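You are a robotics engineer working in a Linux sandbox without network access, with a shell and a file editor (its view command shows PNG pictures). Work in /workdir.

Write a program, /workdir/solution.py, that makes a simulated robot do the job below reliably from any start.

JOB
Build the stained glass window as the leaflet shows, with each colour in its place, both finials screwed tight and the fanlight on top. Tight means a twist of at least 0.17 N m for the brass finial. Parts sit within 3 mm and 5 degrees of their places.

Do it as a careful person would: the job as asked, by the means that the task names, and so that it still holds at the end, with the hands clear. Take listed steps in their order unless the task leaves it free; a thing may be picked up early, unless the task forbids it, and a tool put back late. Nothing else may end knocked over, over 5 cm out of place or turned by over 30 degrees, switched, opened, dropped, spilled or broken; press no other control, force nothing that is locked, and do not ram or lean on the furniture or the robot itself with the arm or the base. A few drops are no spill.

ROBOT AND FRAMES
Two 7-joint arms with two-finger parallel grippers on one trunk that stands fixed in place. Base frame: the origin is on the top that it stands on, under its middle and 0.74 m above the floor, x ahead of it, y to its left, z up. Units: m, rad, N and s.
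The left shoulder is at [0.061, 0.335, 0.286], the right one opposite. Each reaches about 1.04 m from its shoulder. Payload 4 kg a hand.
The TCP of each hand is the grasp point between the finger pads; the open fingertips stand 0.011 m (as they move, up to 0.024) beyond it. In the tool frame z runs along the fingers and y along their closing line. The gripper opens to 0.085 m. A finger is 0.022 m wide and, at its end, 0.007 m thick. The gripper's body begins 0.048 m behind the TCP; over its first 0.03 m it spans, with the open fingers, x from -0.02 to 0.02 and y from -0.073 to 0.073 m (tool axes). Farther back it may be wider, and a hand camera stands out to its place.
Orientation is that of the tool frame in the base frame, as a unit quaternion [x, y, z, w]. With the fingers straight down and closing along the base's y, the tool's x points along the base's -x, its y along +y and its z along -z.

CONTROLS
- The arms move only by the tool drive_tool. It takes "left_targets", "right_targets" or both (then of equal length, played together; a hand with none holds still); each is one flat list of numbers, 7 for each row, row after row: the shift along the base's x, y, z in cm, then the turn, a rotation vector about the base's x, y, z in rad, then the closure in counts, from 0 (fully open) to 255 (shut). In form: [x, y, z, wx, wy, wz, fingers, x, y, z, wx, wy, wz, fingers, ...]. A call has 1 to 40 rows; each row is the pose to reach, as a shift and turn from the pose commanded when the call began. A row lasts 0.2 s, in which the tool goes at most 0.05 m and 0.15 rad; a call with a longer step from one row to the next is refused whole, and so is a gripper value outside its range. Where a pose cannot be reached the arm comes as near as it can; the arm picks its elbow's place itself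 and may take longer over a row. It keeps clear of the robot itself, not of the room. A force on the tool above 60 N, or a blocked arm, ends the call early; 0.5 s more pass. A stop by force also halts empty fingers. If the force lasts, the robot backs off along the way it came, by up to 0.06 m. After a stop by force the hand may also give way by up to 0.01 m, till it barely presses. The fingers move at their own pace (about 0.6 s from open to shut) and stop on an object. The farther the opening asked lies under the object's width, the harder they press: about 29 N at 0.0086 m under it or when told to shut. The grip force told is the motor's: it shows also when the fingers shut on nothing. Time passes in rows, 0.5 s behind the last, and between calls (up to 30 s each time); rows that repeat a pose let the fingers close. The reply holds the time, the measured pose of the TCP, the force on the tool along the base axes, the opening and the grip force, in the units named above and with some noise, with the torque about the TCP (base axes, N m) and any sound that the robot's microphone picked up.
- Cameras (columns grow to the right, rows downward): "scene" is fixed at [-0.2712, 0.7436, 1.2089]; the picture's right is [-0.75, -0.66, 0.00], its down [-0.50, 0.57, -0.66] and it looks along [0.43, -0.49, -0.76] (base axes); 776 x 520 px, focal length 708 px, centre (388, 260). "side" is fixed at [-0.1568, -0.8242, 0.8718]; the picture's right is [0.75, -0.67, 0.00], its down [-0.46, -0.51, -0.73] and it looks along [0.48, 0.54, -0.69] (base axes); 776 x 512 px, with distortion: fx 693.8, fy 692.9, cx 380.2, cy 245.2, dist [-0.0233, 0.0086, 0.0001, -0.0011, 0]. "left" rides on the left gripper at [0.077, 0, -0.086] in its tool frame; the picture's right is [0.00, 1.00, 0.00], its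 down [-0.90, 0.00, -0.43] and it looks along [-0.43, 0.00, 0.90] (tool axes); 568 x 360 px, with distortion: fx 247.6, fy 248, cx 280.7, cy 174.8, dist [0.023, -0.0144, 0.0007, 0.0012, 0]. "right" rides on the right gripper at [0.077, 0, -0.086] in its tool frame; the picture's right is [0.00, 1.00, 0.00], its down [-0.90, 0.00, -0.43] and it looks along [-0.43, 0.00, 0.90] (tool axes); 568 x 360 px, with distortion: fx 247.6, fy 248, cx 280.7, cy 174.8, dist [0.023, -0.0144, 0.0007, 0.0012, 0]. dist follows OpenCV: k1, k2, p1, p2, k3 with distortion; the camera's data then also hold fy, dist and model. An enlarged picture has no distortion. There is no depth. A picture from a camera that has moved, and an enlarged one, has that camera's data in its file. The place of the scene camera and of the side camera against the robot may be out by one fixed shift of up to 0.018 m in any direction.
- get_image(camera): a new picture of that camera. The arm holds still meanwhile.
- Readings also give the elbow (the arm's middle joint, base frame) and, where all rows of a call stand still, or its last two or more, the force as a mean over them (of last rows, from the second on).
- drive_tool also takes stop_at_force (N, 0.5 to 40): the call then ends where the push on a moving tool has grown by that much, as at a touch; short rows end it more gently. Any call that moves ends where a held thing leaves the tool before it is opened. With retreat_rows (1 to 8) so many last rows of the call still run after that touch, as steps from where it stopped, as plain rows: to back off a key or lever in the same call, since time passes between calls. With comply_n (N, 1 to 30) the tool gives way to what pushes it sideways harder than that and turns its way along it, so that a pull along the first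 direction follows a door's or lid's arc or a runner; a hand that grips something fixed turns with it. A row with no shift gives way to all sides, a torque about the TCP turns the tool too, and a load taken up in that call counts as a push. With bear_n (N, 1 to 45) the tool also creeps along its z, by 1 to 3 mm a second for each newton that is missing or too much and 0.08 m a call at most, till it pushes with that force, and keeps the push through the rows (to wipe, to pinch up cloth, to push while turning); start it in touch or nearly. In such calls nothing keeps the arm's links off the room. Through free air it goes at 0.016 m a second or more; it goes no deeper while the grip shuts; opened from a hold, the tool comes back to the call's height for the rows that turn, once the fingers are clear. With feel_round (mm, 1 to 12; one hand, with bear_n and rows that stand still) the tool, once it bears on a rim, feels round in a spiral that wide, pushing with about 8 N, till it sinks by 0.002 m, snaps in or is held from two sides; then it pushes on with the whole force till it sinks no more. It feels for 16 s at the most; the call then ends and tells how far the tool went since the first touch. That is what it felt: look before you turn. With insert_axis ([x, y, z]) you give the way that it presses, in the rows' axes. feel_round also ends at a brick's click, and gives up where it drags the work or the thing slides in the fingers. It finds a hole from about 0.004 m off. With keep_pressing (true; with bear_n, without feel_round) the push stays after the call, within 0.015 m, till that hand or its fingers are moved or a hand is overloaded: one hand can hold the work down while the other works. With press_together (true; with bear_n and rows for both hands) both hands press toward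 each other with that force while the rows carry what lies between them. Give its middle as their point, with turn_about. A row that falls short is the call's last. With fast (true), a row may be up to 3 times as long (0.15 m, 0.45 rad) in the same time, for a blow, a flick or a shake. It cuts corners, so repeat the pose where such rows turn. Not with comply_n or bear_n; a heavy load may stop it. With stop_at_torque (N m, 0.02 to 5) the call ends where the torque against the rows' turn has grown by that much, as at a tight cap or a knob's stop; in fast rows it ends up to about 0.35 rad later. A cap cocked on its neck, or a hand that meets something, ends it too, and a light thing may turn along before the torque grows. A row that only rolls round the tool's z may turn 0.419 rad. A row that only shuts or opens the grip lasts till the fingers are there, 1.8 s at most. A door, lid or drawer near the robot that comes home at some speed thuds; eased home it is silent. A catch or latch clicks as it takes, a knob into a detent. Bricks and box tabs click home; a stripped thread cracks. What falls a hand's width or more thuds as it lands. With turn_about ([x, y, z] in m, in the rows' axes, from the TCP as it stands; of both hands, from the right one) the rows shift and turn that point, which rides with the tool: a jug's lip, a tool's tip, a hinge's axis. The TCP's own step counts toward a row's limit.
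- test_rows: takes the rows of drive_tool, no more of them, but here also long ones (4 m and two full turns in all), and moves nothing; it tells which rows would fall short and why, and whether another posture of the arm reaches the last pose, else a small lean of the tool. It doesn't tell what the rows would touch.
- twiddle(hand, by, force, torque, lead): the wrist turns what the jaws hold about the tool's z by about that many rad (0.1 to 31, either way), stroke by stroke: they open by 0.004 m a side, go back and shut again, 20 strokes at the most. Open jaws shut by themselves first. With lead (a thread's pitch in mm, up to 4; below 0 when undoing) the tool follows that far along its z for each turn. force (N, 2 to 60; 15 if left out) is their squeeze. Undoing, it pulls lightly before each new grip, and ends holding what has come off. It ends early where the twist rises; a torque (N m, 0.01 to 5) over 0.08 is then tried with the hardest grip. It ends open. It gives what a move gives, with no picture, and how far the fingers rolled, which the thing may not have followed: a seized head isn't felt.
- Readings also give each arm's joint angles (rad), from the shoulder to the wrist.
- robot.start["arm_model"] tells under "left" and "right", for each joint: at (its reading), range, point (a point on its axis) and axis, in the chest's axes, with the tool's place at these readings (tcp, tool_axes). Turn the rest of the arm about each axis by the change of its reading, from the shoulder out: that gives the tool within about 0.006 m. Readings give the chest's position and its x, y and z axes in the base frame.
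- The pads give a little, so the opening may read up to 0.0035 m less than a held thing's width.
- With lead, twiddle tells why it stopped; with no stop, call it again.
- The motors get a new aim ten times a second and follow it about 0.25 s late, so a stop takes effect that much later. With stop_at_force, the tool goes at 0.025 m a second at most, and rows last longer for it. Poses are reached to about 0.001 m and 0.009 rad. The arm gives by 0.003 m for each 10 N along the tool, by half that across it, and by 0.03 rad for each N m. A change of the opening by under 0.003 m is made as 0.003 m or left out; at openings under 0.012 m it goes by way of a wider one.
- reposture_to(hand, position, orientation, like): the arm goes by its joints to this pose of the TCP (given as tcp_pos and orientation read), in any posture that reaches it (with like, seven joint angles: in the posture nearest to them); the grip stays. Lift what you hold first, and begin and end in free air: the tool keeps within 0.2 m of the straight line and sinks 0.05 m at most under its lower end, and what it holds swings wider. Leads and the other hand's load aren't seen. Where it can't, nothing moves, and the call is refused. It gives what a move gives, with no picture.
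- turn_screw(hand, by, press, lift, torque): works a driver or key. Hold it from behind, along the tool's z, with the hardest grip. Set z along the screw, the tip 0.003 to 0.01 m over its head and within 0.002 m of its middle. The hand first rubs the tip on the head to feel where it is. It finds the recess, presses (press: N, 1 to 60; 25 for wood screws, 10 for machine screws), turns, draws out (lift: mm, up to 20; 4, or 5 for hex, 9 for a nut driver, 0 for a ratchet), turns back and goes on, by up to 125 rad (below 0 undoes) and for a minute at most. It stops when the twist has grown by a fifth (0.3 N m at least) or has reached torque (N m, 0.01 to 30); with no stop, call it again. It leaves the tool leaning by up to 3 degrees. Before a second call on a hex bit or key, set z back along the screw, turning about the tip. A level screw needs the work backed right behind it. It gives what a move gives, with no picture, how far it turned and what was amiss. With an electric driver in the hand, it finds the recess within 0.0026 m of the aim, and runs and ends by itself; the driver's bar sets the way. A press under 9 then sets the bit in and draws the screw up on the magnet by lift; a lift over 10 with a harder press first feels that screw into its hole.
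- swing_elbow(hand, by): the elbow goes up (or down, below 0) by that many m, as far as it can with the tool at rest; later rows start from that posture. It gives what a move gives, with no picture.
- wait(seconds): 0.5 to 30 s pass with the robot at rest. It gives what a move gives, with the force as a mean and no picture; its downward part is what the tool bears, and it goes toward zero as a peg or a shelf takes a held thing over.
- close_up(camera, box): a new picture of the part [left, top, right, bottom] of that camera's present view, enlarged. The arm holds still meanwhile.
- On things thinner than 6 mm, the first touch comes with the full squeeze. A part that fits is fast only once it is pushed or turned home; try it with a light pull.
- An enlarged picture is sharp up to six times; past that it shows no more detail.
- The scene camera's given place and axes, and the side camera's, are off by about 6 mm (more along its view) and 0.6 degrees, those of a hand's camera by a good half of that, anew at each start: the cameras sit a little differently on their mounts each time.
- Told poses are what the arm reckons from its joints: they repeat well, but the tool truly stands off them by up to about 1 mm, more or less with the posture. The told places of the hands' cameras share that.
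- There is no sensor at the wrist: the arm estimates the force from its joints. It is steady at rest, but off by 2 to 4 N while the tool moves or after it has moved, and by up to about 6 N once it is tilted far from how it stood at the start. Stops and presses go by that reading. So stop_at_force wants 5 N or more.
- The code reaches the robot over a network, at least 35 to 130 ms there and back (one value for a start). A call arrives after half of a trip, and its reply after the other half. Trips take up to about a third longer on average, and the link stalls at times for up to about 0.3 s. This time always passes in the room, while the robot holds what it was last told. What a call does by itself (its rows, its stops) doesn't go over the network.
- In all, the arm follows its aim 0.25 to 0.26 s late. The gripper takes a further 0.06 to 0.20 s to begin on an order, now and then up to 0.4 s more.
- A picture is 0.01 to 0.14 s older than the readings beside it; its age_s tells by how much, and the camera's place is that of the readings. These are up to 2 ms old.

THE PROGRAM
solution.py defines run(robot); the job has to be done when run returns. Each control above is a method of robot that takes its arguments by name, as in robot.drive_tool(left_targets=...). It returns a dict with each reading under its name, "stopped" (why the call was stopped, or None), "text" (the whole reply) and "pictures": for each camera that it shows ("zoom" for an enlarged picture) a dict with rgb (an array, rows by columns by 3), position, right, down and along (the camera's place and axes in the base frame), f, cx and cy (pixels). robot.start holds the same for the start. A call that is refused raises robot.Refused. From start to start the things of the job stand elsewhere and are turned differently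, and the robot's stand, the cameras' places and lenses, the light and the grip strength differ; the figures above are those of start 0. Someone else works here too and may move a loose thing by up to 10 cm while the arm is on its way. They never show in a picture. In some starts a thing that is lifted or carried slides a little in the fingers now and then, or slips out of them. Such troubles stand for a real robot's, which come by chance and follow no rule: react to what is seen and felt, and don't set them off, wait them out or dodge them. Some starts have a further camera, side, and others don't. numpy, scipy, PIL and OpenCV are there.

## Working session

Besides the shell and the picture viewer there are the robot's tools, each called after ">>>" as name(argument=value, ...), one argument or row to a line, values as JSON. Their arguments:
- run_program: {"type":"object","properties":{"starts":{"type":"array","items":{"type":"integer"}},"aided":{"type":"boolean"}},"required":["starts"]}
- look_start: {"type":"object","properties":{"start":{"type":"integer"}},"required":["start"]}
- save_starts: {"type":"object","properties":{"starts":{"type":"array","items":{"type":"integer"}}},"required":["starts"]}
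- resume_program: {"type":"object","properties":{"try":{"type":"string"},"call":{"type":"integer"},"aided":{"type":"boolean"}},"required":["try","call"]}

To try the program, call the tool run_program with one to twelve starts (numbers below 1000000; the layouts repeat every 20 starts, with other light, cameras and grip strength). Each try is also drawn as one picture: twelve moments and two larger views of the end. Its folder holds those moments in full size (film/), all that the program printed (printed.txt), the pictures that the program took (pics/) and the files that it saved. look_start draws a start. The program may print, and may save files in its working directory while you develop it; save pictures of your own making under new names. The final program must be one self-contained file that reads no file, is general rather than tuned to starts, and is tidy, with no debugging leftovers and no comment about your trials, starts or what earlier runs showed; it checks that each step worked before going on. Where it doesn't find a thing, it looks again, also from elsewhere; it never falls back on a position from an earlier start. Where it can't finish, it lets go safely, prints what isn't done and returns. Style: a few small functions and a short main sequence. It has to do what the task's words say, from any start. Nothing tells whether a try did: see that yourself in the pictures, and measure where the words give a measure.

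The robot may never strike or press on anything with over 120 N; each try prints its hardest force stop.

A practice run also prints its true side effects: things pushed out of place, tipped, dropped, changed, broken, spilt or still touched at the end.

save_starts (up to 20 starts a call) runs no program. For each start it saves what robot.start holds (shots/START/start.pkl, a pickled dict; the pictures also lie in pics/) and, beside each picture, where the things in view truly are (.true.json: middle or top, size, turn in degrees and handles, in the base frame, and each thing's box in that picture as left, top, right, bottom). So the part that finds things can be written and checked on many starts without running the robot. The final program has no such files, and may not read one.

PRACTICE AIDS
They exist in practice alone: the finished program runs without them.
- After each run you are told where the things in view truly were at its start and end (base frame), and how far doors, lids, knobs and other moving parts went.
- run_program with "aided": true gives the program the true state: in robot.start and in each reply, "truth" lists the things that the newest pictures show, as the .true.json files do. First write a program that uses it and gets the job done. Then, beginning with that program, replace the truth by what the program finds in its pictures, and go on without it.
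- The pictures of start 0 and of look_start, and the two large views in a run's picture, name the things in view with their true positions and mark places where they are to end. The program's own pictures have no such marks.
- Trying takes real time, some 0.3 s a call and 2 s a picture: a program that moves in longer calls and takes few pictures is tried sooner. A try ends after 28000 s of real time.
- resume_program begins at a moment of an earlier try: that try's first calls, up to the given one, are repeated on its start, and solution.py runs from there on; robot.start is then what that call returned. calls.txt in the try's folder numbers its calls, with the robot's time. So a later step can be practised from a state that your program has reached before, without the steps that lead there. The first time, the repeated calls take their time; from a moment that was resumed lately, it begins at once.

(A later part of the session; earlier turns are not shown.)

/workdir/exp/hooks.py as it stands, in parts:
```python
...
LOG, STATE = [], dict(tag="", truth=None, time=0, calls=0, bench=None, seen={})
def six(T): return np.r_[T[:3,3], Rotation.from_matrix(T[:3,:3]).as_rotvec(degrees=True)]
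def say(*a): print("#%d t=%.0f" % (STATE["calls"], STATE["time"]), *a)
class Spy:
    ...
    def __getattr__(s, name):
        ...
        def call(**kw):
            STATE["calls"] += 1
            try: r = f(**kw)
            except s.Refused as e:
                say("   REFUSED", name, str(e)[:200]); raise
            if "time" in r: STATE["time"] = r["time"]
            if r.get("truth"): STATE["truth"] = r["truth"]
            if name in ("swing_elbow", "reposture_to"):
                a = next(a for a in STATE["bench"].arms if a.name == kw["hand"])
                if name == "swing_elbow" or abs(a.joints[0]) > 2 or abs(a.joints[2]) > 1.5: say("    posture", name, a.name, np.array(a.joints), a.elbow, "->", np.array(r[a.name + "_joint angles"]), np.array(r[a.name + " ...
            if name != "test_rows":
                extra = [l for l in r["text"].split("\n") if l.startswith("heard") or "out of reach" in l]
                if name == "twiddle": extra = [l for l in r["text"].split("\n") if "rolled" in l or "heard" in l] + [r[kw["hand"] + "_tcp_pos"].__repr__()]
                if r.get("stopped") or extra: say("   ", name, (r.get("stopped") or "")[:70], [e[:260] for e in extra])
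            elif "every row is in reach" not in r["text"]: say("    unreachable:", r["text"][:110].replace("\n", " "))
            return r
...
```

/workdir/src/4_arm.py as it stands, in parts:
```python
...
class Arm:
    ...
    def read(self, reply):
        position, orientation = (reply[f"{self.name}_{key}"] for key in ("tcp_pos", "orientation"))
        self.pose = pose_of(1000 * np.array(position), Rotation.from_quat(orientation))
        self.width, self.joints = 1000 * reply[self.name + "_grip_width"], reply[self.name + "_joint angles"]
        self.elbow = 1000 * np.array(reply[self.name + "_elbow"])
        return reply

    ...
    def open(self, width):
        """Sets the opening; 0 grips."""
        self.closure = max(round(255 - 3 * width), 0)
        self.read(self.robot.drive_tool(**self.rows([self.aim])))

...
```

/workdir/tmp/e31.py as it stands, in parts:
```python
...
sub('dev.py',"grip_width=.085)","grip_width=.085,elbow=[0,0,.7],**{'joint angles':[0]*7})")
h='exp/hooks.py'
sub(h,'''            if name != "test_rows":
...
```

```bash
cd /workdir && cat src/7_act.py
```

```text
# ---------------------------------------------------------------- handling parts

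ENGAGED = {"bar": 12, "pane": 15, "rail": 21, "finial": 2.5, "fanlight": 5}      # by how much a part has to go past its entry
# How freely a part's pose between the pads is fitted, in mm and degrees. The camera can't tell how low the fanlight hangs.
PLAY = {"bar": (0.5, 0.4, 6, 0.15, 0.2, 0.3), "pane": (0.5, 0.7, 6, 0.7, 0.3, 0.3), "finial": (0.3, 0.7, 6, 2, 0.3, 0.3),
        "rail": (0.02, 0.02, 6, 0.02, 0.02, 0.02), "slot": (2, 4, 1, 0.02, 0.02, 0.02), "fanlight": (0.3, 1, 0.02, 0.02, 0.1, 0.1)}
# Where a part can be stood beside its place: how far across, how far toward the middle, and how high.
RIM = {"bar": (0, 18, SILL_TOP), "rail": (8, 0, 206), "finial": (0, 20, RAIL_TOP), "fanlight": (6, 0, 204)}
TIGHT = 0.25      # N m
NUDGES = [(0, 0), (0, 1), (0, -1), (-1, 0), (1, 0), (-1, 1), (-1, -1), (1, 1), (1, -1), (0, 2), (0, -2)]


def look_round(bench, plan):
    """Pictures of a part from both sides and from where the hand sets out to take it."""
    arm, hover, views = plan.arm, plan.hand @ HOVER, []
    arm.open(plan.grip.opening)
    out = max(carry(inv(hover) @ plan.part.pose, plan.part.shape.corners)[:, 0].max() - 55, 0)      # to see a long part's end
    beside = (hover @ shift(x, y, -z) for x, y in ((out, 90), (0, -90), (out, -90), (60 + out, 0), (-60, 0)) for z in (25, 80))
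    beside = (pose for pose in beside if arm.may_reach(pose) and bench.clear(arm, [hand_at(pose, arm.width)], 12))
    for pose in beside:
        if len(views) < 2 and all(norm(view.told[:3, 3] - carry(pose, (77, 0, -86))) > 70 for view in views) and bench.go(arm, pose):
            views.append(arm.look())
    bench.travel(arm, hover, plan.hand)
    return views + [arm.look()]


def square_up(bench, bar):
    """Turns a bar in its holder square to the row of holders, which tells its turn better than its outline does."""
    row = [thing.middle[:2] for thing in bench.fixtures if thing.shape is HOLDERS["bar"]]
    if len(row) > 1 and bar.pose[2, 2] > 0.98 and norm(row - bar.middle[:2], axis=1).min() < 6:
        x, y, _ = inv(bar.pose)[:3, :2] @ max((a - b for a, b in itertools.combinations(row, 2)), key=norm)
        if abs(x) < 0.2 * abs(y):
            bar.put(bar.pose @ turn(z=-np.degrees(x / y)), None)


def inspect(bench, place, parts):
    """Picks out a part for a place and makes sure of where and what it is; returns the plan for it."""
    plan, views = first_plan(bench, place, parts), []
    part = plan.part
    try:
        for _ in range(3):
            views += look_round(bench, plan)
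            rough, quality = part.local, identify(part, views, bench.in_sight(plan.arm))
            if quality < 0.55 and bench.tried and bench.overview:      # close up, shade can blur an outline
                part.local = rough
                quality = identify(part, views + bench.overview, bench.in_sight(plan.arm)) + 0.1
            if quality < 0.4:
                break
            if part.kind == "bar" and not part.bearer:
                square_up(bench, part)
            before, plan = plan, first_plan(bench, place, [part])
            way, spin = gap(before.hand, plan.hand)
            if norm(way) < 10 and norm(spin) < 0.15:
                break
    finally:
        bench.tried.append(plan)
    if quality < 0.55:
        raise Mishap(f"the {part} is not where it was")
    if part.colour and glass_colour(part, views, bench.loose) not in (part.colour, None):
        raise Mishap(f"the {part} is of another colour")
    return plan


def release(arm):
    """Opens the fingers, at first just a little so that the part settles between them, and draws them back."""
    part, arm.held, width = arm.held, None, arm.width
    if part.bearer is arm:
        part.put(part.pose, None)
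    arm.open(width + 4)
    arm.open(width + 16)
    arm.move(arm.aim @ HOVER)


def get_round(arm, plan):
    """Brings the open fingers round a part; tells whether they got far enough."""
    def gets_to(goal):
        return not arm.feel(goal, 6) or norm(gap(arm.pose, goal)[0]) < 6

    if hand_at(plan.hand, plan.grip.width).bottom > plan.part.bottom + 2:
        return gets_to(plan.hand)
    if gets_to(shift(z=12) @ plan.hand) and arm.touch(shift(z=-8) @ plan.hand):      # feel for the ground
        arm.follow(shift(z=1 + fingertip(plan.grip.width) - fingertip(arm.width)) @ arm.aim)      # closing fingers reach farther
    contact = plan.hand @ plan.held @ plan.grip.contact
    return hand_at(arm.aim, plan.grip.width).bottom < contact[2, 3] + 0.5


def pick(bench, plan, lift):
    """Grips a part and lifts it by so much, or takes it over from the other hand; tells whether it did."""
    arm, part, width = plan.arm, plan.part, plan.grip.width
    arm.open(plan.grip.opening)
    bench.travel(arm, plan.hand @ HOVER, plan.hand)
    if not get_round(arm, plan):
        arm.follow(arm.aim @ HOVER)
        bench.tried.append(plan)
        return False
    arm.open(0)
    if abs(arm.width - width) > 4.5:
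        raise Mishap(f"the fingers missed the {part}")
    giver, off = part.bearer, carry(inv(plan.hand), arm.pose[:3, 3]) * (1, 0, 1)
    part.bearer, part.local, arm.held = arm, shift(*-off) @ plan.held, part
    part.home = None if giver else part.pose
    if giver:
        release(giver)
        bench.withdraw(giver)
        return True
    if part.kind == "bar" and part.pose[2, 2] > 0.98:      # a twisted tenon jams, and would lift the tray
        arm.follow(*[shift(*part.middle) @ turn(z=yaw) @ shift(*-part.middle) @ arm.aim for yaw in (2, -2, 0)])
    arm.follow(shift(z=lift) @ arm.aim)
    return True


def see_held(bench, arm, view):
    """Measures how a part sits in the hand, as it may have slid down in the fingers; tells whether it sits straight."""
    part, slot, height = arm.held, Part("slot", arm.held.local, arm), arm.held.middle[2]
    if part.kind == "rail" and fit(slot, [view], [], PLAY["slot"], reach=7) > 0.5:
        part.local = slot.local
    pads = carry(inv(part.local), (0, 0, fingertip(arm.width) - 12))
    poses = [shift(z=-slide) @ part.pose for slide in ((0,) if part.kind == "fanlight" else (0, 5, 10, 15))]
    quality = best_fit(part, poses, [view], bench.in_sight(arm), PLAY[part.kind], pivot=pads, reach=4)
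    # A pane that slides far in a leaning grip turns as well, which doesn't show edge-on.
    return quality > 0.3 and not (part.kind == "pane" and arm.pose[2, 2] > -0.99 and height - part.middle[2] > 7)


def set_down(bench, arm, goal):
    """Lowers the held part until it stands, and lets go."""
    bench.travel(arm, shift(z=40) @ goal @ inv(arm.held.local))
    arm.feel(shift(z=-4) @ goal @ inv(arm.held.local), 8)
    release(arm)


def drag(bench, plan):
    """Bears on a lying part with the shut fingertips and draws it along."""
    arm, part = plan.arm, plan.part
    bench.travel(arm, plan.hand @ HOVER, plan.hand)
    arm.feel(plan.hand @ shift(z=20), 20)
    arm.move(plan.goal @ inv(part.pose) @ arm.aim, bear_n=8)
    arm.follow(arm.aim @ HOVER)
    bench.withdraw(arm)
    part.put(plan.goal, None)


def look_at_window(bench, arm, hand, *onward):
    """Takes a picture from beside the window, abreast of a pose of the hand, and measures the frame in it."""
    aside = bench.frame.pose[:3, 0] * (-100 if bench.frame.pose[0, 3] > 330 else 100)
    try:
        bench.travel(arm, shift(*aside) @ hand, *onward)
    except Mishap:
        bench.travel(arm, shift(*-aside) @ hand, *onward)
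    view = arm.look()
    if fit(bench.frame, [view], bench.in_sight(arm), (1.5, 0.3, 0.2, 0.02, 0.02, 0.2), reach=4) < 0.4:
        raise Mishap("the frame is not where it was")
    return view


def leaning(bench, place, view):
    """How far the mouth of a place is off, as the bars beside a pane lean or the rail sits with its play."""
    off, slot = np.zeros(3), Part("slot", shift(z=POST_TOP), bench.frame)
    if place.kind == "fanlight" and fit(slot, [view], [view.arm.held], (1, 1.5, 0.02, 0.02, 0.02, 0.3), reach=3) > 0.6:
        off = slot.local[:3, 3] * (1, 1, 0)
    for bar in bench.built:
        if place.kind == "pane" and bar.kind == "bar" and abs(bar.local[1, 3] - place.local[1, 3]) < PITCH:
            seen = Part("bar", bar.local, bench.frame)
            fit(seen, [view], [thing for thing in bench.in_sight(view.arm) if thing is not bar],
                (0.1, 0.1, 0.1, 1, 1, 0.1), pivot=(0, 0, 15), reach=4)
            off += carry(seen.local - bar.local, (0, 0, 174)) * (0.5, 0.5, 0)
    return off


def sound(arm, rim):
    """Stands the held part on the rim of its place, where the hand should be at this pose, to tell how low it hangs."""
    arm.follow(shift(z=28) @ rim)
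    hang = arm.pose[2, 3] + 0.5 - rim[2, 3] if arm.feel(shift(z=-15) @ rim, 19) else 0
    arm.follow(shift(z=18) @ arm.aim)
    if hang > 20:
        raise Mishap(f"the {arm.held} meets something over its place")
    arm.held.put(shift(z=-hang) @ arm.held.pose, arm)


def lower_in(bench, arm, place, goal, nudge):
    """Measures, then feels the held part into its place; tells whether it went in."""
    def hand(x, y, z):
        return bench.frame.pose @ shift(x, place.local[1, 3] + y, z) @ inv(arm.held.local)

    entry, final = ENTRY[place.kind], (inv(bench.frame.pose) @ goal)[2, 3]
    view = look_at_window(bench, arm, hand(0, 0, entry + 30), hand(0, 0, entry + 30), hand(0, 0, final))
    if not see_held(bench, arm, view):
        raise Mishap(f"the {place} sits askew in the fingers")
    x, y, _ = leaning(bench, place, view)
    if place.kind in RIM:
        across, inward, level = RIM[place.kind]
        sound(arm, hand(x + across, y - np.copysign(inward, place.local[1, 3]), level))
    else:
        arm.follow(hand(x, y, entry + 28))
    for dx, dy in np.array(NUDGES) * nudge:
        arm.follow(hand(x + dx, y + dy, entry + 8))
        if place.kind != "pane":
            arm.touch(hand(x + dx, y + dy, final - 12))
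        elif not arm.touch(hand(x + dx, y + dy, max(final, entry - 30))):
            arm.touch(hand(0, 0, final))
        if (inv(bench.frame.pose) @ arm.held.pose)[2, 3] < entry - ENGAGED[place.kind]:
            return True
        arm.follow(shift(z=8) @ arm.aim)
    arm.follow(hand(x, y, entry + 30))
    return False


def screw_on(arm):
    """Turns the held finial down its stud; tells whether it came tight."""
    for _ in range(7):
        why = arm.twiddle(31, TIGHT)
        if "torque asked for" in why:
            arm.twiddle(0.7, TIGHT + 0.1)      # as firm as the pads allow, since the wrist's reading is coarse
            return True
        if "nothing" in why:
            break
    return False


def is_filled(bench, arm, place):
    """Looks whether a part sits in a place."""
    hand = hand_pose(carry(bench.frame.pose, (0, place.local[1, 3], 320 if place.kind in ("finial", "fanlight") else 260)), 90)
    hand = min((hand, turned(hand, Rotation.from_euler("z", np.pi))), key=lambda pose: norm(gap(arm.aim, pose)[1]))
    return sits(bench, place, [look_at_window(bench, arm, hand)], 0.3 if place.kind == "finial" else 0.45)


def install(bench, plan, place):
    """Takes a part to its place and makes sure that it sits there."""
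    arm = plan.arm
    on_stud = place.kind == "finial" and norm(plan.part.middle - place.middle) < 12
    if not pick(bench, plan, 0 if on_stud else 40):
        return
    if not on_stud and not any(lower_in(bench, arm, place, plan.goal, nudge) for nudge in (1.5, 2.2, 1.0)):
        raise Mishap(f"the {place} does not go in")
    fast = place.kind != "finial" or screw_on(arm)
    release(arm)
    if not (fast and is_filled(bench, arm, place)):
        raise Mishap(f"the {place} does not sit in its place")
    bench.accept(place)


def advance(bench, place):
    """One pick and place toward filling a place."""
    parts = [part for part in bench.loose if str(part) == str(place)]
    parts = [part for part in parts if part.bearer or norm(part.middle - place.middle) < 12] or parts
    plan, bench.overview = inspect(bench, place, parts), []
    if plan.purpose == "build":
        install(bench, plan, place)
    elif plan.purpose == "drag":
        drag(bench, plan)
    elif pick(bench, plan, 40):
        if plan.purpose == "set down":
            set_down(bench, plan.arm, plan.goal)
        else:
            bench.travel(plan.arm, plan.goal @ inv(plan.held))


def put_away(bench, arm):
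    """Sets the held part back where it was taken from, else on a free spot, else straight down."""
    part = arm.held
    goals = [shift(*spot - (*part.middle[:2], part.bottom)) @ part.pose for spot in free_spots(bench, arm)]
    for goal in goals if part.home is None else [part.home] + goals:
        with contextlib.suppress(Mishap):
            return set_down(bench, arm, goal)
        if arm.width < 2:
            return None
    arm.touch(shift(z=-part.bottom - 4) @ arm.aim)
    return release(arm)


def let_go(bench):
    """Puts down whatever the hands hold, and takes them away."""
    for arm in sorted(bench.arms, key=lambda arm: bool(arm.held)):
        if arm.held and arm.width > 2:
            put_away(bench, arm)
        arm.held = None
        arm.open(max(arm.width, 22))
        bench.withdraw(arm)
        arm.open(85)


def build(robot):
    bench, mishaps, stale = Bench(robot), 0, True
    while bench.open_places and mishaps < 25 and len(bench.tried) < 15:
        try:
            if stale:
                let_go(bench)
                survey(bench, 40 * bool(mishaps) + mishaps)
                stale = False
            else:
                advance(bench, bench.open_places[0])
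        except (Mishap, robot.Refused) as mishap:
            print(mishap)
            stale, mishaps = True, mishaps + 1
    with contextlib.suppress(Mishap, robot.Refused):
        let_go(bench)
    print("Not done: " + ", ".join(map(str, bench.open_places)) if bench.open_places else "The window is built.")
```

```bash
cd /workdir && python3 - <<'E'
s=open('exp/hooks.py').read()
s=s.replace('''            STATE["calls"] += 1
''','''            STATE["calls"] += 1
            if time.time() - T0 > CAP: raise Enough
''')
s=s.replace('''def six(T)''','''T0, CAP = time.time(), 5000
def six(T)''',1)
open('exp/hooks.py','w').write(s)
E
mkdir -p old/src_v9 && cp src/*.py old/src_v9/ && ./mk 'dict({"*": dict(limit=9)})' && ./sm 035 2 | cut -c1-260 | head -90; for d in runs/035*; do grep -h '^real' $d/printed.txt; done
```

```text
035_start72 t=1528 snd-0.39 ba snd0.17 ba s11 snd9.8 ba pa pa pa pa pa pa pa pa pa1 pa pa pa snd0.34 ra5 ! snd-0.21 fi fi:set down snd0.02 fi snd-0.91 fa BUILT real 2429 MB 268 cpu 153
      #759 t=867 picked w=24.8 off plan [ 0. 0.21 -0.51]
      #763 t=872 drive_tool stopped in row 4 (left hand): the held thing left the tool; the comman ['heard: thud']
   !! the finial slipped out of the fingers
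035_start73 t=1840 snd0.61 ba snd0.93 ba s10 snd8.02 baX s7 snd-1.85 baX snd-1.79 baX ! ba:hand over snd-0.71 ba pa pa pa pa pa pa pa pa pa pa pa pa snd1.31 ra fi:set down snd-0.22 fi fi:set down snd0.17 fi1 snd-1.13 fa BUILT real 2822 MB 268 cpu 183
      #280 t=356 sounded [-0. -0. -1.79]
      #314 t=389 NOT IN [-0.78 0.4 54.5 ]
   !! the bar does not go in
035_start74 t=1967 s11 snd8.93 ba1 ! s16 snd-4.52 ba ba:hand over ! ba:hand over snd0.45 ba pa s6 pa s6 pa s7 pa ! s6 pa pa pa pa pa pa pa pa snd1.05 ra1 snd0.57 fi fi:set down snd0.38 fi snd-1.05 fa BUILT real 3088 MB 256 cpu 333
      #157 t=232 picked w=18.0 off plan [-0. -0.58 0.17]
      #161 t=237 drive_tool stopped in row 4 (left hand): the held thing left the tool; the comman []
   !! the bar slipped out of the fingers
      #357 t=579 picked w=18.0 off plan [ 0. 0.01 -0.49]
      #360 t=582 drive_tool stopped in row 6 (left hand): the held thing left the tool; the comman ['heard: thud, thud']
   !! the bar slipped out of the fingers
      #704 t=977 inspected yellow pane q 0.95 moved [0.7 1. 1.1] turned 1 2 up [-0.01 -0. 1. ] pics 123 125 3
      #705 t=977 pick right yellow pane [ 330. -340. 32.] build approach [ 0. 0. -1.] cam [-0.01 -1. -0. ] goal [379. -70. 80.]
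   !! the yellow pane slipped out of the fingers
035_start75 t=1494 snd0.01 ba snd-0.57 ba snd0.07 ba1 pa pa pa pa pa pa pa pa pa pa pa pa snd0.32 ra snd-0.89 fi fi:set down fi:set down snd-0.48 fi3 snd-1.57 fa BUILT real 2366 MB 258 cpu 147
035_start76 t=4713 snd0.45 ba s6 snd5.5 ba snd1.48 ba1 pa pa pa pa pa pa pa pa pa pa pa pa s5 snd-2.55 ra4 s6 snd-0.39 fi ! fi:set down fi:set down ! fi:set down ! fi:set down ! ! fi:set down ! ! ! fi:set down ! ! ! real 11542 MB 271 cpu 6130
      #769 t=1082 screwed True
      #775 t=1087 NOT FILLED q 0.37
   !! the finial does not sit in its place
      #934 t=1327 swing_elbow ['left hand out of reach, approached as far as the arm can: row 1']
      #935 t=1329 drive_tool stopped in row 4 (left hand): the held thing left the tool; the comman []
   !! the finial slipped out of the fingers
      #1059 t=1648 drive_tool ['right hand out of reach, approached as far as the arm can: row 6 (row 6: joint 6 at its end (1 is at the shoulder); short by 0.004 m and 0.0 rad)']
      #1062 t=1654 pick right finial [442. -32. 23.] set down approach [-0.41 0.21 -0.89] cam [ 0.88 0.33 -0.33] goal [509. -40. 0.]
   !! the fingers missed the finial
      #1312 t=2098 drive_tool ['right hand out of reach, approached as far as the arm can: row 8 (row 8: joint 6 at its end (1 is at the shoulder); short by 0.026 m and 0.0 rad)']
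      #1314 t=2103 pick right finial [442. -0. 23.] set down approach [-0.48 -0.04 -0.88] cam [ 0.87 0.07 -0.48] goal [509. -40. 1.]
   !! fingers blocked
      #1380 t=2310 inspected finial q 0.54 moved [ 0.2 -0.1 0.4] turned 2 1 up [-0.36 -0.1 0.93] pics 201 206 6
      #1381 t=2344 drive_tool ['right hand out of reach, approached as far as the arm can: row 9 (row 9: joint 6 at its end (1 is at the shoulder); short by 0.033 m and 0.0 rad)']
   !! the finial is not where it was
      #1620 t=2743 drive_tool ['left hand out of reach, approached as far as the arm can: row 4 (row 4: joint 6 at its end (1 is at the shoulder); short by 0.023 m and 0.017 rad)']
      #1624 t=2748 pick left finial [443. 1. 23.] set down approach [-0.67 -0.06 -0.74] cam [ 0.74 0.06 -0.67] goal [509. -10. 1.]
   !! fingers blocked
      #1785 t=3094 inspected finial q 0.54 moved [-0.2 -0. 0.1] turned 1 5 up [-0.14 0.03 0.99] pics 234 242 9
      #1786 t=3126 drive_tool ['right hand out of reach, approached as far as the arm can: row 6 (row 6: joint 6 at its end (1 is at the shoulder); short by 0.032 m and 0.0 rad)']
   !! the finial is not where it was
      #2751 t=4374 inspected finial q 0.59 moved [-1.6 1. -1.5] turned 2 10 up [ 0.17 -0.07 0.98] pics 297 305 9
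      #2752 t=4374 pick left finial [444. 3. 21.] build approach [-0.17 0. -0.99] cam [ 0.99 -0.01 -0.17] goal [379. 145. 195.]
   !! the fingers missed the finial
      #2915 t=4641 inspected finial q 0.6 moved [1.3 1. 1.8] turned 34 153 up [-0.74 0.68 -0.05] pics 324 329 6
      #2924 t=4672 drag left finial [441. 2. 18.] -> [486. 34. 18.]
   !! Not done: finial, fanlight
035_start77 t=1531 snd0.62 ba snd2.51 ba3 snd0.86 ba pa s5 pa pa pa pa pa pa pa pa pa pa pa ! snd0.71 ra snd-0.13 fi fi:set down snd0.19 fi snd-0.49 fa2 BUILT real 2469 MB 265 cpu 202
      #695 t=818 pick left rail [340. 375. 19.] build approach [-0. -0. -1.] cam [-0.04 -1. 0. ] goal [380. 20. 180.]
      #701 t=826 drive_tool stopped in row 2 (left hand): the held thing left the tool; the comman []
   !! the rail slipped out of the fingers
real 2429
real 2822
real 3088
real 2366
real 11542
real 2469
```

>>> run_program(
  starts=[78,79,80,81,82,83],
)

```text
start 78: the program ran to its end; ended at 1460 s after 961 calls; force stops 0; side effects: none; picture: runs/036_start78/film.png
truly, at the start (base frame, m): orosi window frame middle [0.394, 0.025, 0.103], turned -87.0 degrees; grooved bar middle [0.39, 0.37, 0.102], turned -90.0 degrees; grooved bar middle [0.39, 0.31, 0.102], turned -90.0 degrees; grooved bar middle [0.39, 0.25, 0.102], turned -90.0 degrees; red pane middle [0.405, -0.42, 0.033], turned -90.0 degrees; blue pane middle [0.405, -0.5, 0.033], turned -90.0 degrees; blue pane middle [0.48, -0.5, 0.033], turned -90.0 degrees; red pane middle [0.48, -0.34, 0.033], turned -90.0 degrees; yellow pane middle [0.33, -0.34, 0.033], turned -90.0 degrees; green pane middle [0.255, -0.42, 0.033], turned -90.0 degrees; green pane middle [0.33, -0.42, 0.033], turned -90.0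 degrees; yellow pane middle [0.48, -0.42, 0.033], turned -90.0 degrees; blue pane middle [0.405, -0.34, 0.033], turned -90.0 degrees; red pane middle [0.255, -0.34, 0.033], turned -90.0 degrees; red pane middle [0.33, -0.5, 0.033], turned -90.0 degrees; blue pane middle [0.254, -0.5, 0.033], turned -90.0 degrees
truly, at the end (base frame, m): orosi window frame middle [0.394, 0.026, 0.103], turned -87.0 degrees; grooved bar middle [0.391, 0.086, 0.099], turned -88.0 degrees; grooved bar middle [0.394, 0.026, 0.099], turned -87.0 degrees; grooved bar middle [0.397, -0.035, 0.099], turned -87.0 degrees; red pane middle [0.39, 0.118, 0.055], turned -87.0 degrees; blue pane middle [0.392, 0.056, 0.055], turned -87.0 degrees; blue pane middle [0.39, 0.116, 0.155], turned -87.0 degrees; red pane middle [0.396, -0.005, 0.155], turned -87.0 degrees; yellow pane middle [0.398, -0.066, 0.105], turned -88.0 degrees; green pane middle [0.392, 0.056, 0.105], turned -87.0 degrees; green pane middle [0.395, -0.005, 0.105], turned -87.0 degrees; yellow pane middle [0.39, 0.117, 0.105], turned -87.0 degrees; blue pane middle [0.398, -0.066, 0.155], turned -88.0 degrees; red pane middle [0.393, 0.056, 0.155], turned -87.0 degrees; red pane middle [0.398, -0.066, 0.055], turned -87.0 degrees; blue pane middle [0.395, -0.005, 0.055], turned -87.0 degrees

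start 79: the program ran to its end; ended at 1576 s after 1020 calls; force stops 0; side effects: none; picture: runs/036_start79/film.png
truly, at the start (base frame, m): orosi window frame middle [0.38, 0.02, 0.103], turned -90.0 degrees; grooved bar middle [0.39, 0.37, 0.102], turned -90.0 degrees; grooved bar middle [0.39, 0.31, 0.102], turned -90.0 degrees; grooved bar middle [0.39, 0.25, 0.102], turned -90.0 degrees; red pane middle [0.418, -0.422, 0.033], turned -90.0 degrees; blue pane middle [0.418, -0.502, 0.033], turned -90.0 degrees; blue pane middle [0.493, -0.502, 0.033], turned -90.0 degrees; red pane middle [0.493, -0.342, 0.033], turned -90.0 degrees; yellow pane middle [0.343, -0.342, 0.033], turned -90.0 degrees; green pane middle [0.267, -0.422, 0.033], turned -90.0 degrees; green pane middle [0.343, -0.422, 0.033], turned -90.0 degrees; yellow pane middle [0.493, -0.422, 0.033], turned -90.0 degrees; blue pane middle [0.418, -0.342, 0.033], turned -90.0 degrees; red pane middle [0.267, -0.342, 0.033], turned -90.0 degrees; red pane middle [0.343, -0.502, 0.033], turned -90.0 degrees; blue pane middle [0.267, -0.502, 0.033], turned -90.0 degrees
truly, at the end (base frame, m): orosi window frame middle [0.38, 0.02, 0.103], turned -90.0 degrees; grooved bar middle [0.38, 0.081, 0.099], turned -90.0 degrees; grooved bar middle [0.38, 0.02, 0.099], turned -90.0 degrees; grooved bar middle [0.38, -0.041, 0.099], turned -90.0 degrees; red pane middle [0.38, -0.011, 0.155], turned -90.0 degrees; blue pane middle [0.38, -0.072, 0.155], turned -90.0 degrees; blue pane middle [0.38, 0.05, 0.055], turned -90.0 degrees; red pane middle [0.38, -0.072, 0.055], turned -90.0 degrees; yellow pane middle [0.38, -0.072, 0.105], turned -91.0 degrees; green pane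 middle [0.379, 0.05, 0.105], turned -90.0 degrees; green pane middle [0.38, -0.011, 0.105], turned -90.0 degrees; yellow pane middle [0.38, 0.112, 0.105], turned -91.0 degrees; blue pane middle [0.379, 0.111, 0.155], turned -90.0 degrees; red pane middle [0.379, 0.05, 0.155], turned -90.0 degrees; red pane middle [0.38, 0.111, 0.055], turned -90.0 degrees; blue pane middle [0.38, -0.011, 0.055], turned -90.0 degrees

start 80: the program ran to its end; ended at 1417 s after 900 calls; force stops 0; side effects: none; picture: runs/036_start80/film.png
truly, at the start (base frame, m): orosi window frame middle [0.391, 0.028, 0.103], turned -90.0 degrees; grooved bar middle [0.39, 0.37, 0.102], turned -90.0 degrees; grooved bar middle [0.39, 0.31, 0.102], turned -90.0 degrees; grooved bar middle [0.39, 0.25, 0.102], turned -90.0 degrees; red pane middle [0.405, -0.42, 0.033], turned -90.0 degrees; blue pane middle [0.405, -0.5, 0.033], turned -90.0 degrees; blue pane middle [0.48, -0.5, 0.033], turned -90.0 degrees; red pane middle [0.48, -0.34, 0.033], turned -90.0 degrees; yellow pane middle [0.33, -0.34, 0.033], turned -90.0 degrees; green pane middle [0.255, -0.42, 0.033], turned -90.0 degrees; green pane middle [0.33, -0.42, 0.033], turned -90.0 degrees; yellow pane middle [0.48, -0.42, 0.033], turned -90.0 degrees; blue pane middle [0.405, -0.34, 0.033], turned -90.0 degrees; red pane middle [0.255, -0.34, 0.033], turned -90.0 degrees; red pane middle [0.33, -0.5, 0.033], turned -90.0 degrees; blue pane middle [0.254, -0.5, 0.033], turned -90.0 degrees
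truly, at the end (base frame, m): orosi window frame middle [0.391, 0.028, 0.103], turned -90.0 degrees; grooved bar middle [0.392, 0.089, 0.099], turned -90.0 degrees; grooved bar middle [0.391, 0.028, 0.099], turned -90.0 degrees; grooved bar middle [0.391, -0.033, 0.099], turned -90.0 degrees; red pane middle [0.391, -0.002, 0.155], turned -90.0 degrees; blue pane middle [0.392, 0.119, 0.155], turned -90.0 degrees; blue pane middle [0.391, 0.059, 0.055], turned -90.0 degrees; red pane middle [0.392, 0.119, 0.055], turned -90.0 degrees; yellow pane middle [0.391, -0.063, 0.105], turned -90.0 degrees; green pane middle [0.391, 0.058, 0.105], turned -90.0 degrees; green pane middle [0.392, -0.002, 0.105], turned -90.0 degrees; yellow pane middle [0.391, 0.12, 0.105], turned -90.0 degrees; blue pane middle [0.391, -0.002, 0.055], turned -90.0 degrees; red pane middle [0.391, 0.058, 0.155], turned -90.0 degrees; red pane middle [0.391, -0.063, 0.055], turned -90.0 degrees; blue pane middle [0.391, -0.063, 0.155], turned -91.0 degrees

start 81: the program ran to its end; ended at 1726 s after 1358 calls; force stops 0; side effects: none; picture: runs/036_start81/film.png
truly, at the start (base frame, m): orosi window frame middle [0.38, -0.03, 0.103], turned -90.0 degrees; grooved bar middle [0.39, 0.32, 0.102], turned -90.0 degrees; grooved bar middle [0.39, 0.26, 0.102], turned -90.0 degrees; grooved bar middle [0.39, 0.2, 0.102], turned -90.0 degrees; red pane middle [0.405, -0.47, 0.033], turned -90.0 degrees; blue pane middle [0.405, -0.55, 0.033], turned -90.0 degrees; blue pane middle [0.48, -0.55, 0.033], turned -90.0 degrees; red pane middle [0.48, -0.39, 0.033], turned -90.0 degrees; yellow pane middle [0.33, -0.39, 0.033], turned -90.0 degrees; green pane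 middle [0.254, -0.47, 0.033], turned -90.0 degrees; green pane middle [0.33, -0.47, 0.033], turned -90.0 degrees; yellow pane middle [0.48, -0.47, 0.033], turned -90.0 degrees; blue pane middle [0.405, -0.39, 0.033], turned -90.0 degrees; red pane middle [0.255, -0.39, 0.033], turned -90.0 degrees; red pane middle [0.33, -0.55, 0.033], turned -90.0 degrees; blue pane middle [0.254, -0.55, 0.033], turned -90.0 degrees
truly, at the end (base frame, m): orosi window frame middle [0.38, -0.03, 0.103], turned -90.0 degrees; grooved bar middle [0.38, -0.03, 0.099], turned -90.0 degrees; grooved bar middle [0.38, 0.031, 0.099], turned -90.0 degrees; grooved bar middle [0.38, -0.091, 0.099], turned -90.0 degrees; red pane middle [0.38, 0.062, 0.055], turned -90.0 degrees; blue pane middle [0.38, 0.062, 0.155], turned -90.0 degrees; blue pane middle [0.379, 0.0, 0.055], turned -90.0 degrees; red pane middle [0.38, -0.121, 0.055], turned -90.0 degrees; yellow pane middle [0.38, -0.121, 0.105], turned -90.0 degrees; green pane middle [0.38, -0.06, 0.105], turned -90.0 degrees; green pane middle [0.38, 0.0, 0.105], turned -90.0 degrees; yellow pane middle [0.38, 0.061, 0.105], turned -90.0 degrees; blue pane middle [0.38, -0.06, 0.055], turned -90.0 degrees; red pane middle [0.38, 0.0, 0.155], turned -90.0 degrees; red pane middle [0.38, -0.06, 0.155], turned -90.0 degrees; blue pane middle [0.38, -0.122, 0.155], turned -90.0 degrees

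start 82: the program ran to its end; ended at 1742 s after 1198 calls; force stops 0; side effects: none; picture: runs/036_start82/film.png
truly, at the start (base frame, m): orosi window frame middle [0.393, 0.028, 0.103], turned -93.0 degrees; grooved bar middle [0.39, 0.37, 0.102], turned -90.0 degrees; grooved bar middle [0.39, 0.31, 0.102], turned -90.0 degrees; grooved bar middle [0.39, 0.25, 0.102], turned -90.0 degrees; red pane middle [0.405, -0.42, 0.033], turned -90.0 degrees; blue pane middle [0.405, -0.5, 0.033], turned -90.0 degrees; blue pane middle [0.48, -0.5, 0.033], turned -90.0 degrees; red pane middle [0.48, -0.34, 0.033], turned -90.0 degrees; yellow pane middle [0.33, -0.34, 0.033], turned -90.0 degrees; green pane middle [0.255, -0.42, 0.033], turned -90.0 degrees; green pane middle [0.33, -0.42, 0.033], turned -90.0 degrees; yellow pane middle [0.48, -0.42, 0.033], turned -90.0 degrees; blue pane middle [0.405, -0.34, 0.033], turned -90.0 degrees; red pane middle [0.255, -0.34, 0.033], turned -90.0 degrees; red pane middle [0.33, -0.5, 0.033], turned -90.0 degrees; blue pane middle [0.254, -0.5, 0.033], turned -90.0 degrees
truly, at the end (base frame, m): orosi window frame middle [0.392, 0.028, 0.103], turned -93.0 degrees; grooved bar middle [0.393, 0.029, 0.099], turned -93.0 degrees; grooved bar middle [0.395, 0.089, 0.099], turned -93.0 degrees; grooved bar middle [0.39, -0.032, 0.099], turned -93.0 degrees; red pane middle [0.397, 0.12, 0.055], turned -93.0 degrees; blue pane middle [0.394, 0.059, 0.055], turned -93.0 degrees; blue pane middle [0.388, -0.063, 0.155], turned -94.0 degrees; red pane middle [0.392, -0.002, 0.155], turned -93.0 degrees; yellow pane middle [0.388, -0.064, 0.105], turned -92.0 degrees; green pane middle [0.394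, 0.058, 0.105], turned -93.0 degrees; green pane middle [0.391, -0.002, 0.105], turned -93.0 degrees; yellow pane middle [0.397, 0.119, 0.105], turned -93.0 degrees; blue pane middle [0.397, 0.119, 0.155], turned -93.0 degrees; red pane middle [0.395, 0.059, 0.155], turned -93.0 degrees; red pane middle [0.388, -0.063, 0.055], turned -93.0 degrees; blue pane middle [0.391, -0.002, 0.055], turned -93.0 degrees

start 83: the program ran to its end; ended at 1405 s after 940 calls; force stops 0; side effects: none; picture: runs/036_start83/film.png
truly, at the start (base frame, m): orosi window frame middle [0.38, 0.02, 0.103], turned -90.0 degrees; grooved bar middle [0.39, 0.37, 0.102], turned -90.0 degrees; grooved bar middle [0.39, 0.31, 0.102], turned -90.0 degrees; grooved bar middle [0.39, 0.25, 0.102], turned -90.0 degrees; red pane middle [0.405, -0.42, 0.033], turned -90.0 degrees; blue pane middle [0.405, -0.5, 0.033], turned -90.0 degrees; blue pane middle [0.48, -0.5, 0.033], turned -90.0 degrees; red pane middle [0.48, -0.34, 0.033], turned -90.0 degrees; yellow pane middle [0.33, -0.34, 0.033], turned -90.0 degrees; green pane middle [0.255, -0.42, 0.033], turned -90.0 degrees; green pane middle [0.33, -0.42, 0.033], turned -90.0 degrees; yellow pane middle [0.48, -0.42, 0.033], turned -90.0 degrees; blue pane middle [0.405, -0.34, 0.033], turned -90.0 degrees; red pane middle [0.255, -0.34, 0.033], turned -90.0 degrees; red pane middle [0.33, -0.5, 0.033], turned -90.0 degrees; blue pane middle [0.254, -0.5, 0.033], turned -90.0 degrees
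truly, at the end (base frame, m): orosi window frame middle [0.38, 0.02, 0.103], turned -90.0 degrees; grooved bar middle [0.38, 0.02, 0.099], turned -90.0 degrees; grooved bar middle [0.38, 0.081, 0.099], turned -90.0 degrees; grooved bar middle [0.38, -0.041, 0.099], turned -90.0 degrees; red pane middle [0.38, -0.072, 0.055], turned -90.0 degrees; blue pane middle [0.38, -0.011, 0.055], turned -91.0 degrees; blue pane middle [0.38, -0.071, 0.155], turned -91.0 degrees; red pane middle [0.38, 0.112, 0.055], turned -90.0 degrees; yellow pane middle [0.38, -0.072, 0.105], turned -91.0 degrees; green pane middle [0.38, 0.05, 0.105], turned -90.0 degrees; green pane middle [0.381, -0.011, 0.105], turned -90.0 degrees; yellow pane middle [0.38, 0.111, 0.105], turned -90.0 degrees; blue pane middle [0.38, 0.111, 0.155], turned -90.0 degrees; red pane middle [0.381, 0.05, 0.155], turned -90.0 degrees; red pane middle [0.38, -0.011, 0.155], turned -90.0 degrees; blue pane middle [0.38, 0.051, 0.055], turned -90.0 degrees
```

```bash
cd /workdir && ./sm 036 2 | cut -c1-260
```

```text
036_start78 t=1452 snd0.94 ba s10 snd9.56 ba snd0.4 ba pa pa s7 pa pa3 s21 pa s14 pa pa pa pa pa pa pa snd1.13 ra2 snd-0.71 fi ! fi:set down snd0.41 fi snd-1.12 fa BUILT real 2436 MB 304 cpu 222
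      #761 t=1048 inspected finial q 0.74 moved [ 3.8 -1.8 1.5] turned 16 2 up [0.68 0.73 0.07] pics 113 115 3
      #772 t=1057 inspected finial q 0.45 moved [-0.1 -0. -0.1] turned 0 0 up [0.68 0.73 0.08] pics 113 118 6
   !! the finial is not where it was
036_start79 t=1566 snd0.38 ba snd0.06 ba snd0.23 ba1 pa pa pa pa pa pa pa pa pa pa pa pa snd0.24 ra fi:set down fi:set down snd0.76 fi fi:set down snd0.81 fi snd-1.62 fa1 BUILT real 2495 MB 301 cpu 226
036_start80 t=1408 snd-0.4 ba s8 snd6.32 ba s11 snd9.62 ba1 pa pa pa pa pa pa pa pa pa pa pa pa snd1.13 ra2 snd-0.4 fi2 fi:set down snd-0.21 fi snd-0.82 fa BUILT real 2252 MB 305 cpu 152
036_start81 t=1716 s7 snd5.55 ba3 snd-0.04 ba snd0.08 ba1 pa pa pa pa pa pa pa pa pa pa pa pa ! ra:hand over snd-0.95 ra3 fi:set down snd-0.02 fi fi:set down fi:set down snd-0.81 fi1 snd-1.06 fa BUILT real 2896 MB 303 cpu 269
      #676 t=777 ==== place rail [ 0. 180.]
      #692 t=800 inspected rail q 0.42 moved [-0.3 -0.3 0.8] turned 1 2 up [-0.07 -1. -0.01] pics 106 108 3
   !! the rail is not where it was
036_start82 t=1734 snd-0.74 ba snd-1.62 ba snd0.13 ba pa pa pa pa pa pa pa pa pa pa ! pa pa snd0.69 ra5 fi:set down fi:set down ! fi:set down snd-0.47 fi fi:set down fi:set down snd-1.17 fi snd-0.77 fa BUILT real 2846 MB 312 cpu 288
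      #631 t=733 drive_tool ['right hand out of reach, approached as far as the arm can: row 4 (row 4: joint 1 at its end (1 is at the shoulder); short by 0.002 m and 0.052 rad)']
      #632 t=734 drive_tool ['right hand out of reach, approached as far as the arm can: row 1 (row 1: joint 1 at its end (1 is at the shoulder); short by 0.004 m and 0.087 rad)']
   !! the right arm was held up on its way
      #865 t=996 inspected finial q 0.91 moved [-0.2 -0.1 -0. ] turned 4 3 up [0.05 1. 0.04] pics 135 137 3
      #866 t=996 pick left finial [526. 101. 13.] set down approach [-0.05 -0.67 -0.74] cam [-0.05 -0.74 0.67] goal [522. -8. 0.]
   !! the fingers missed the finial
036_start83 t=1396 snd0.28 ba snd0.29 ba s10 snd8.22 ba pa pa pa pa pa pa pa pa pa pa pa pa ! snd0.08 ra6 snd-0.57 fi fi:set down snd-0.38 fi snd-1.05 fa BUILT real 2290 MB 294 cpu 185
      #702 t=793 inspected rail q 0.95 moved [ 0.5 -0.1 0.7] turned 5 5 up [ 0.03 -0. 1. ] pics 112 114 3
      #703 t=793 pick left rail [344. 367. 20.] build approach [ 0. 0. -1.] cam [-0.06 -1. -0. ] goal [380. 20. 180.]
   !! fingers blocked
```

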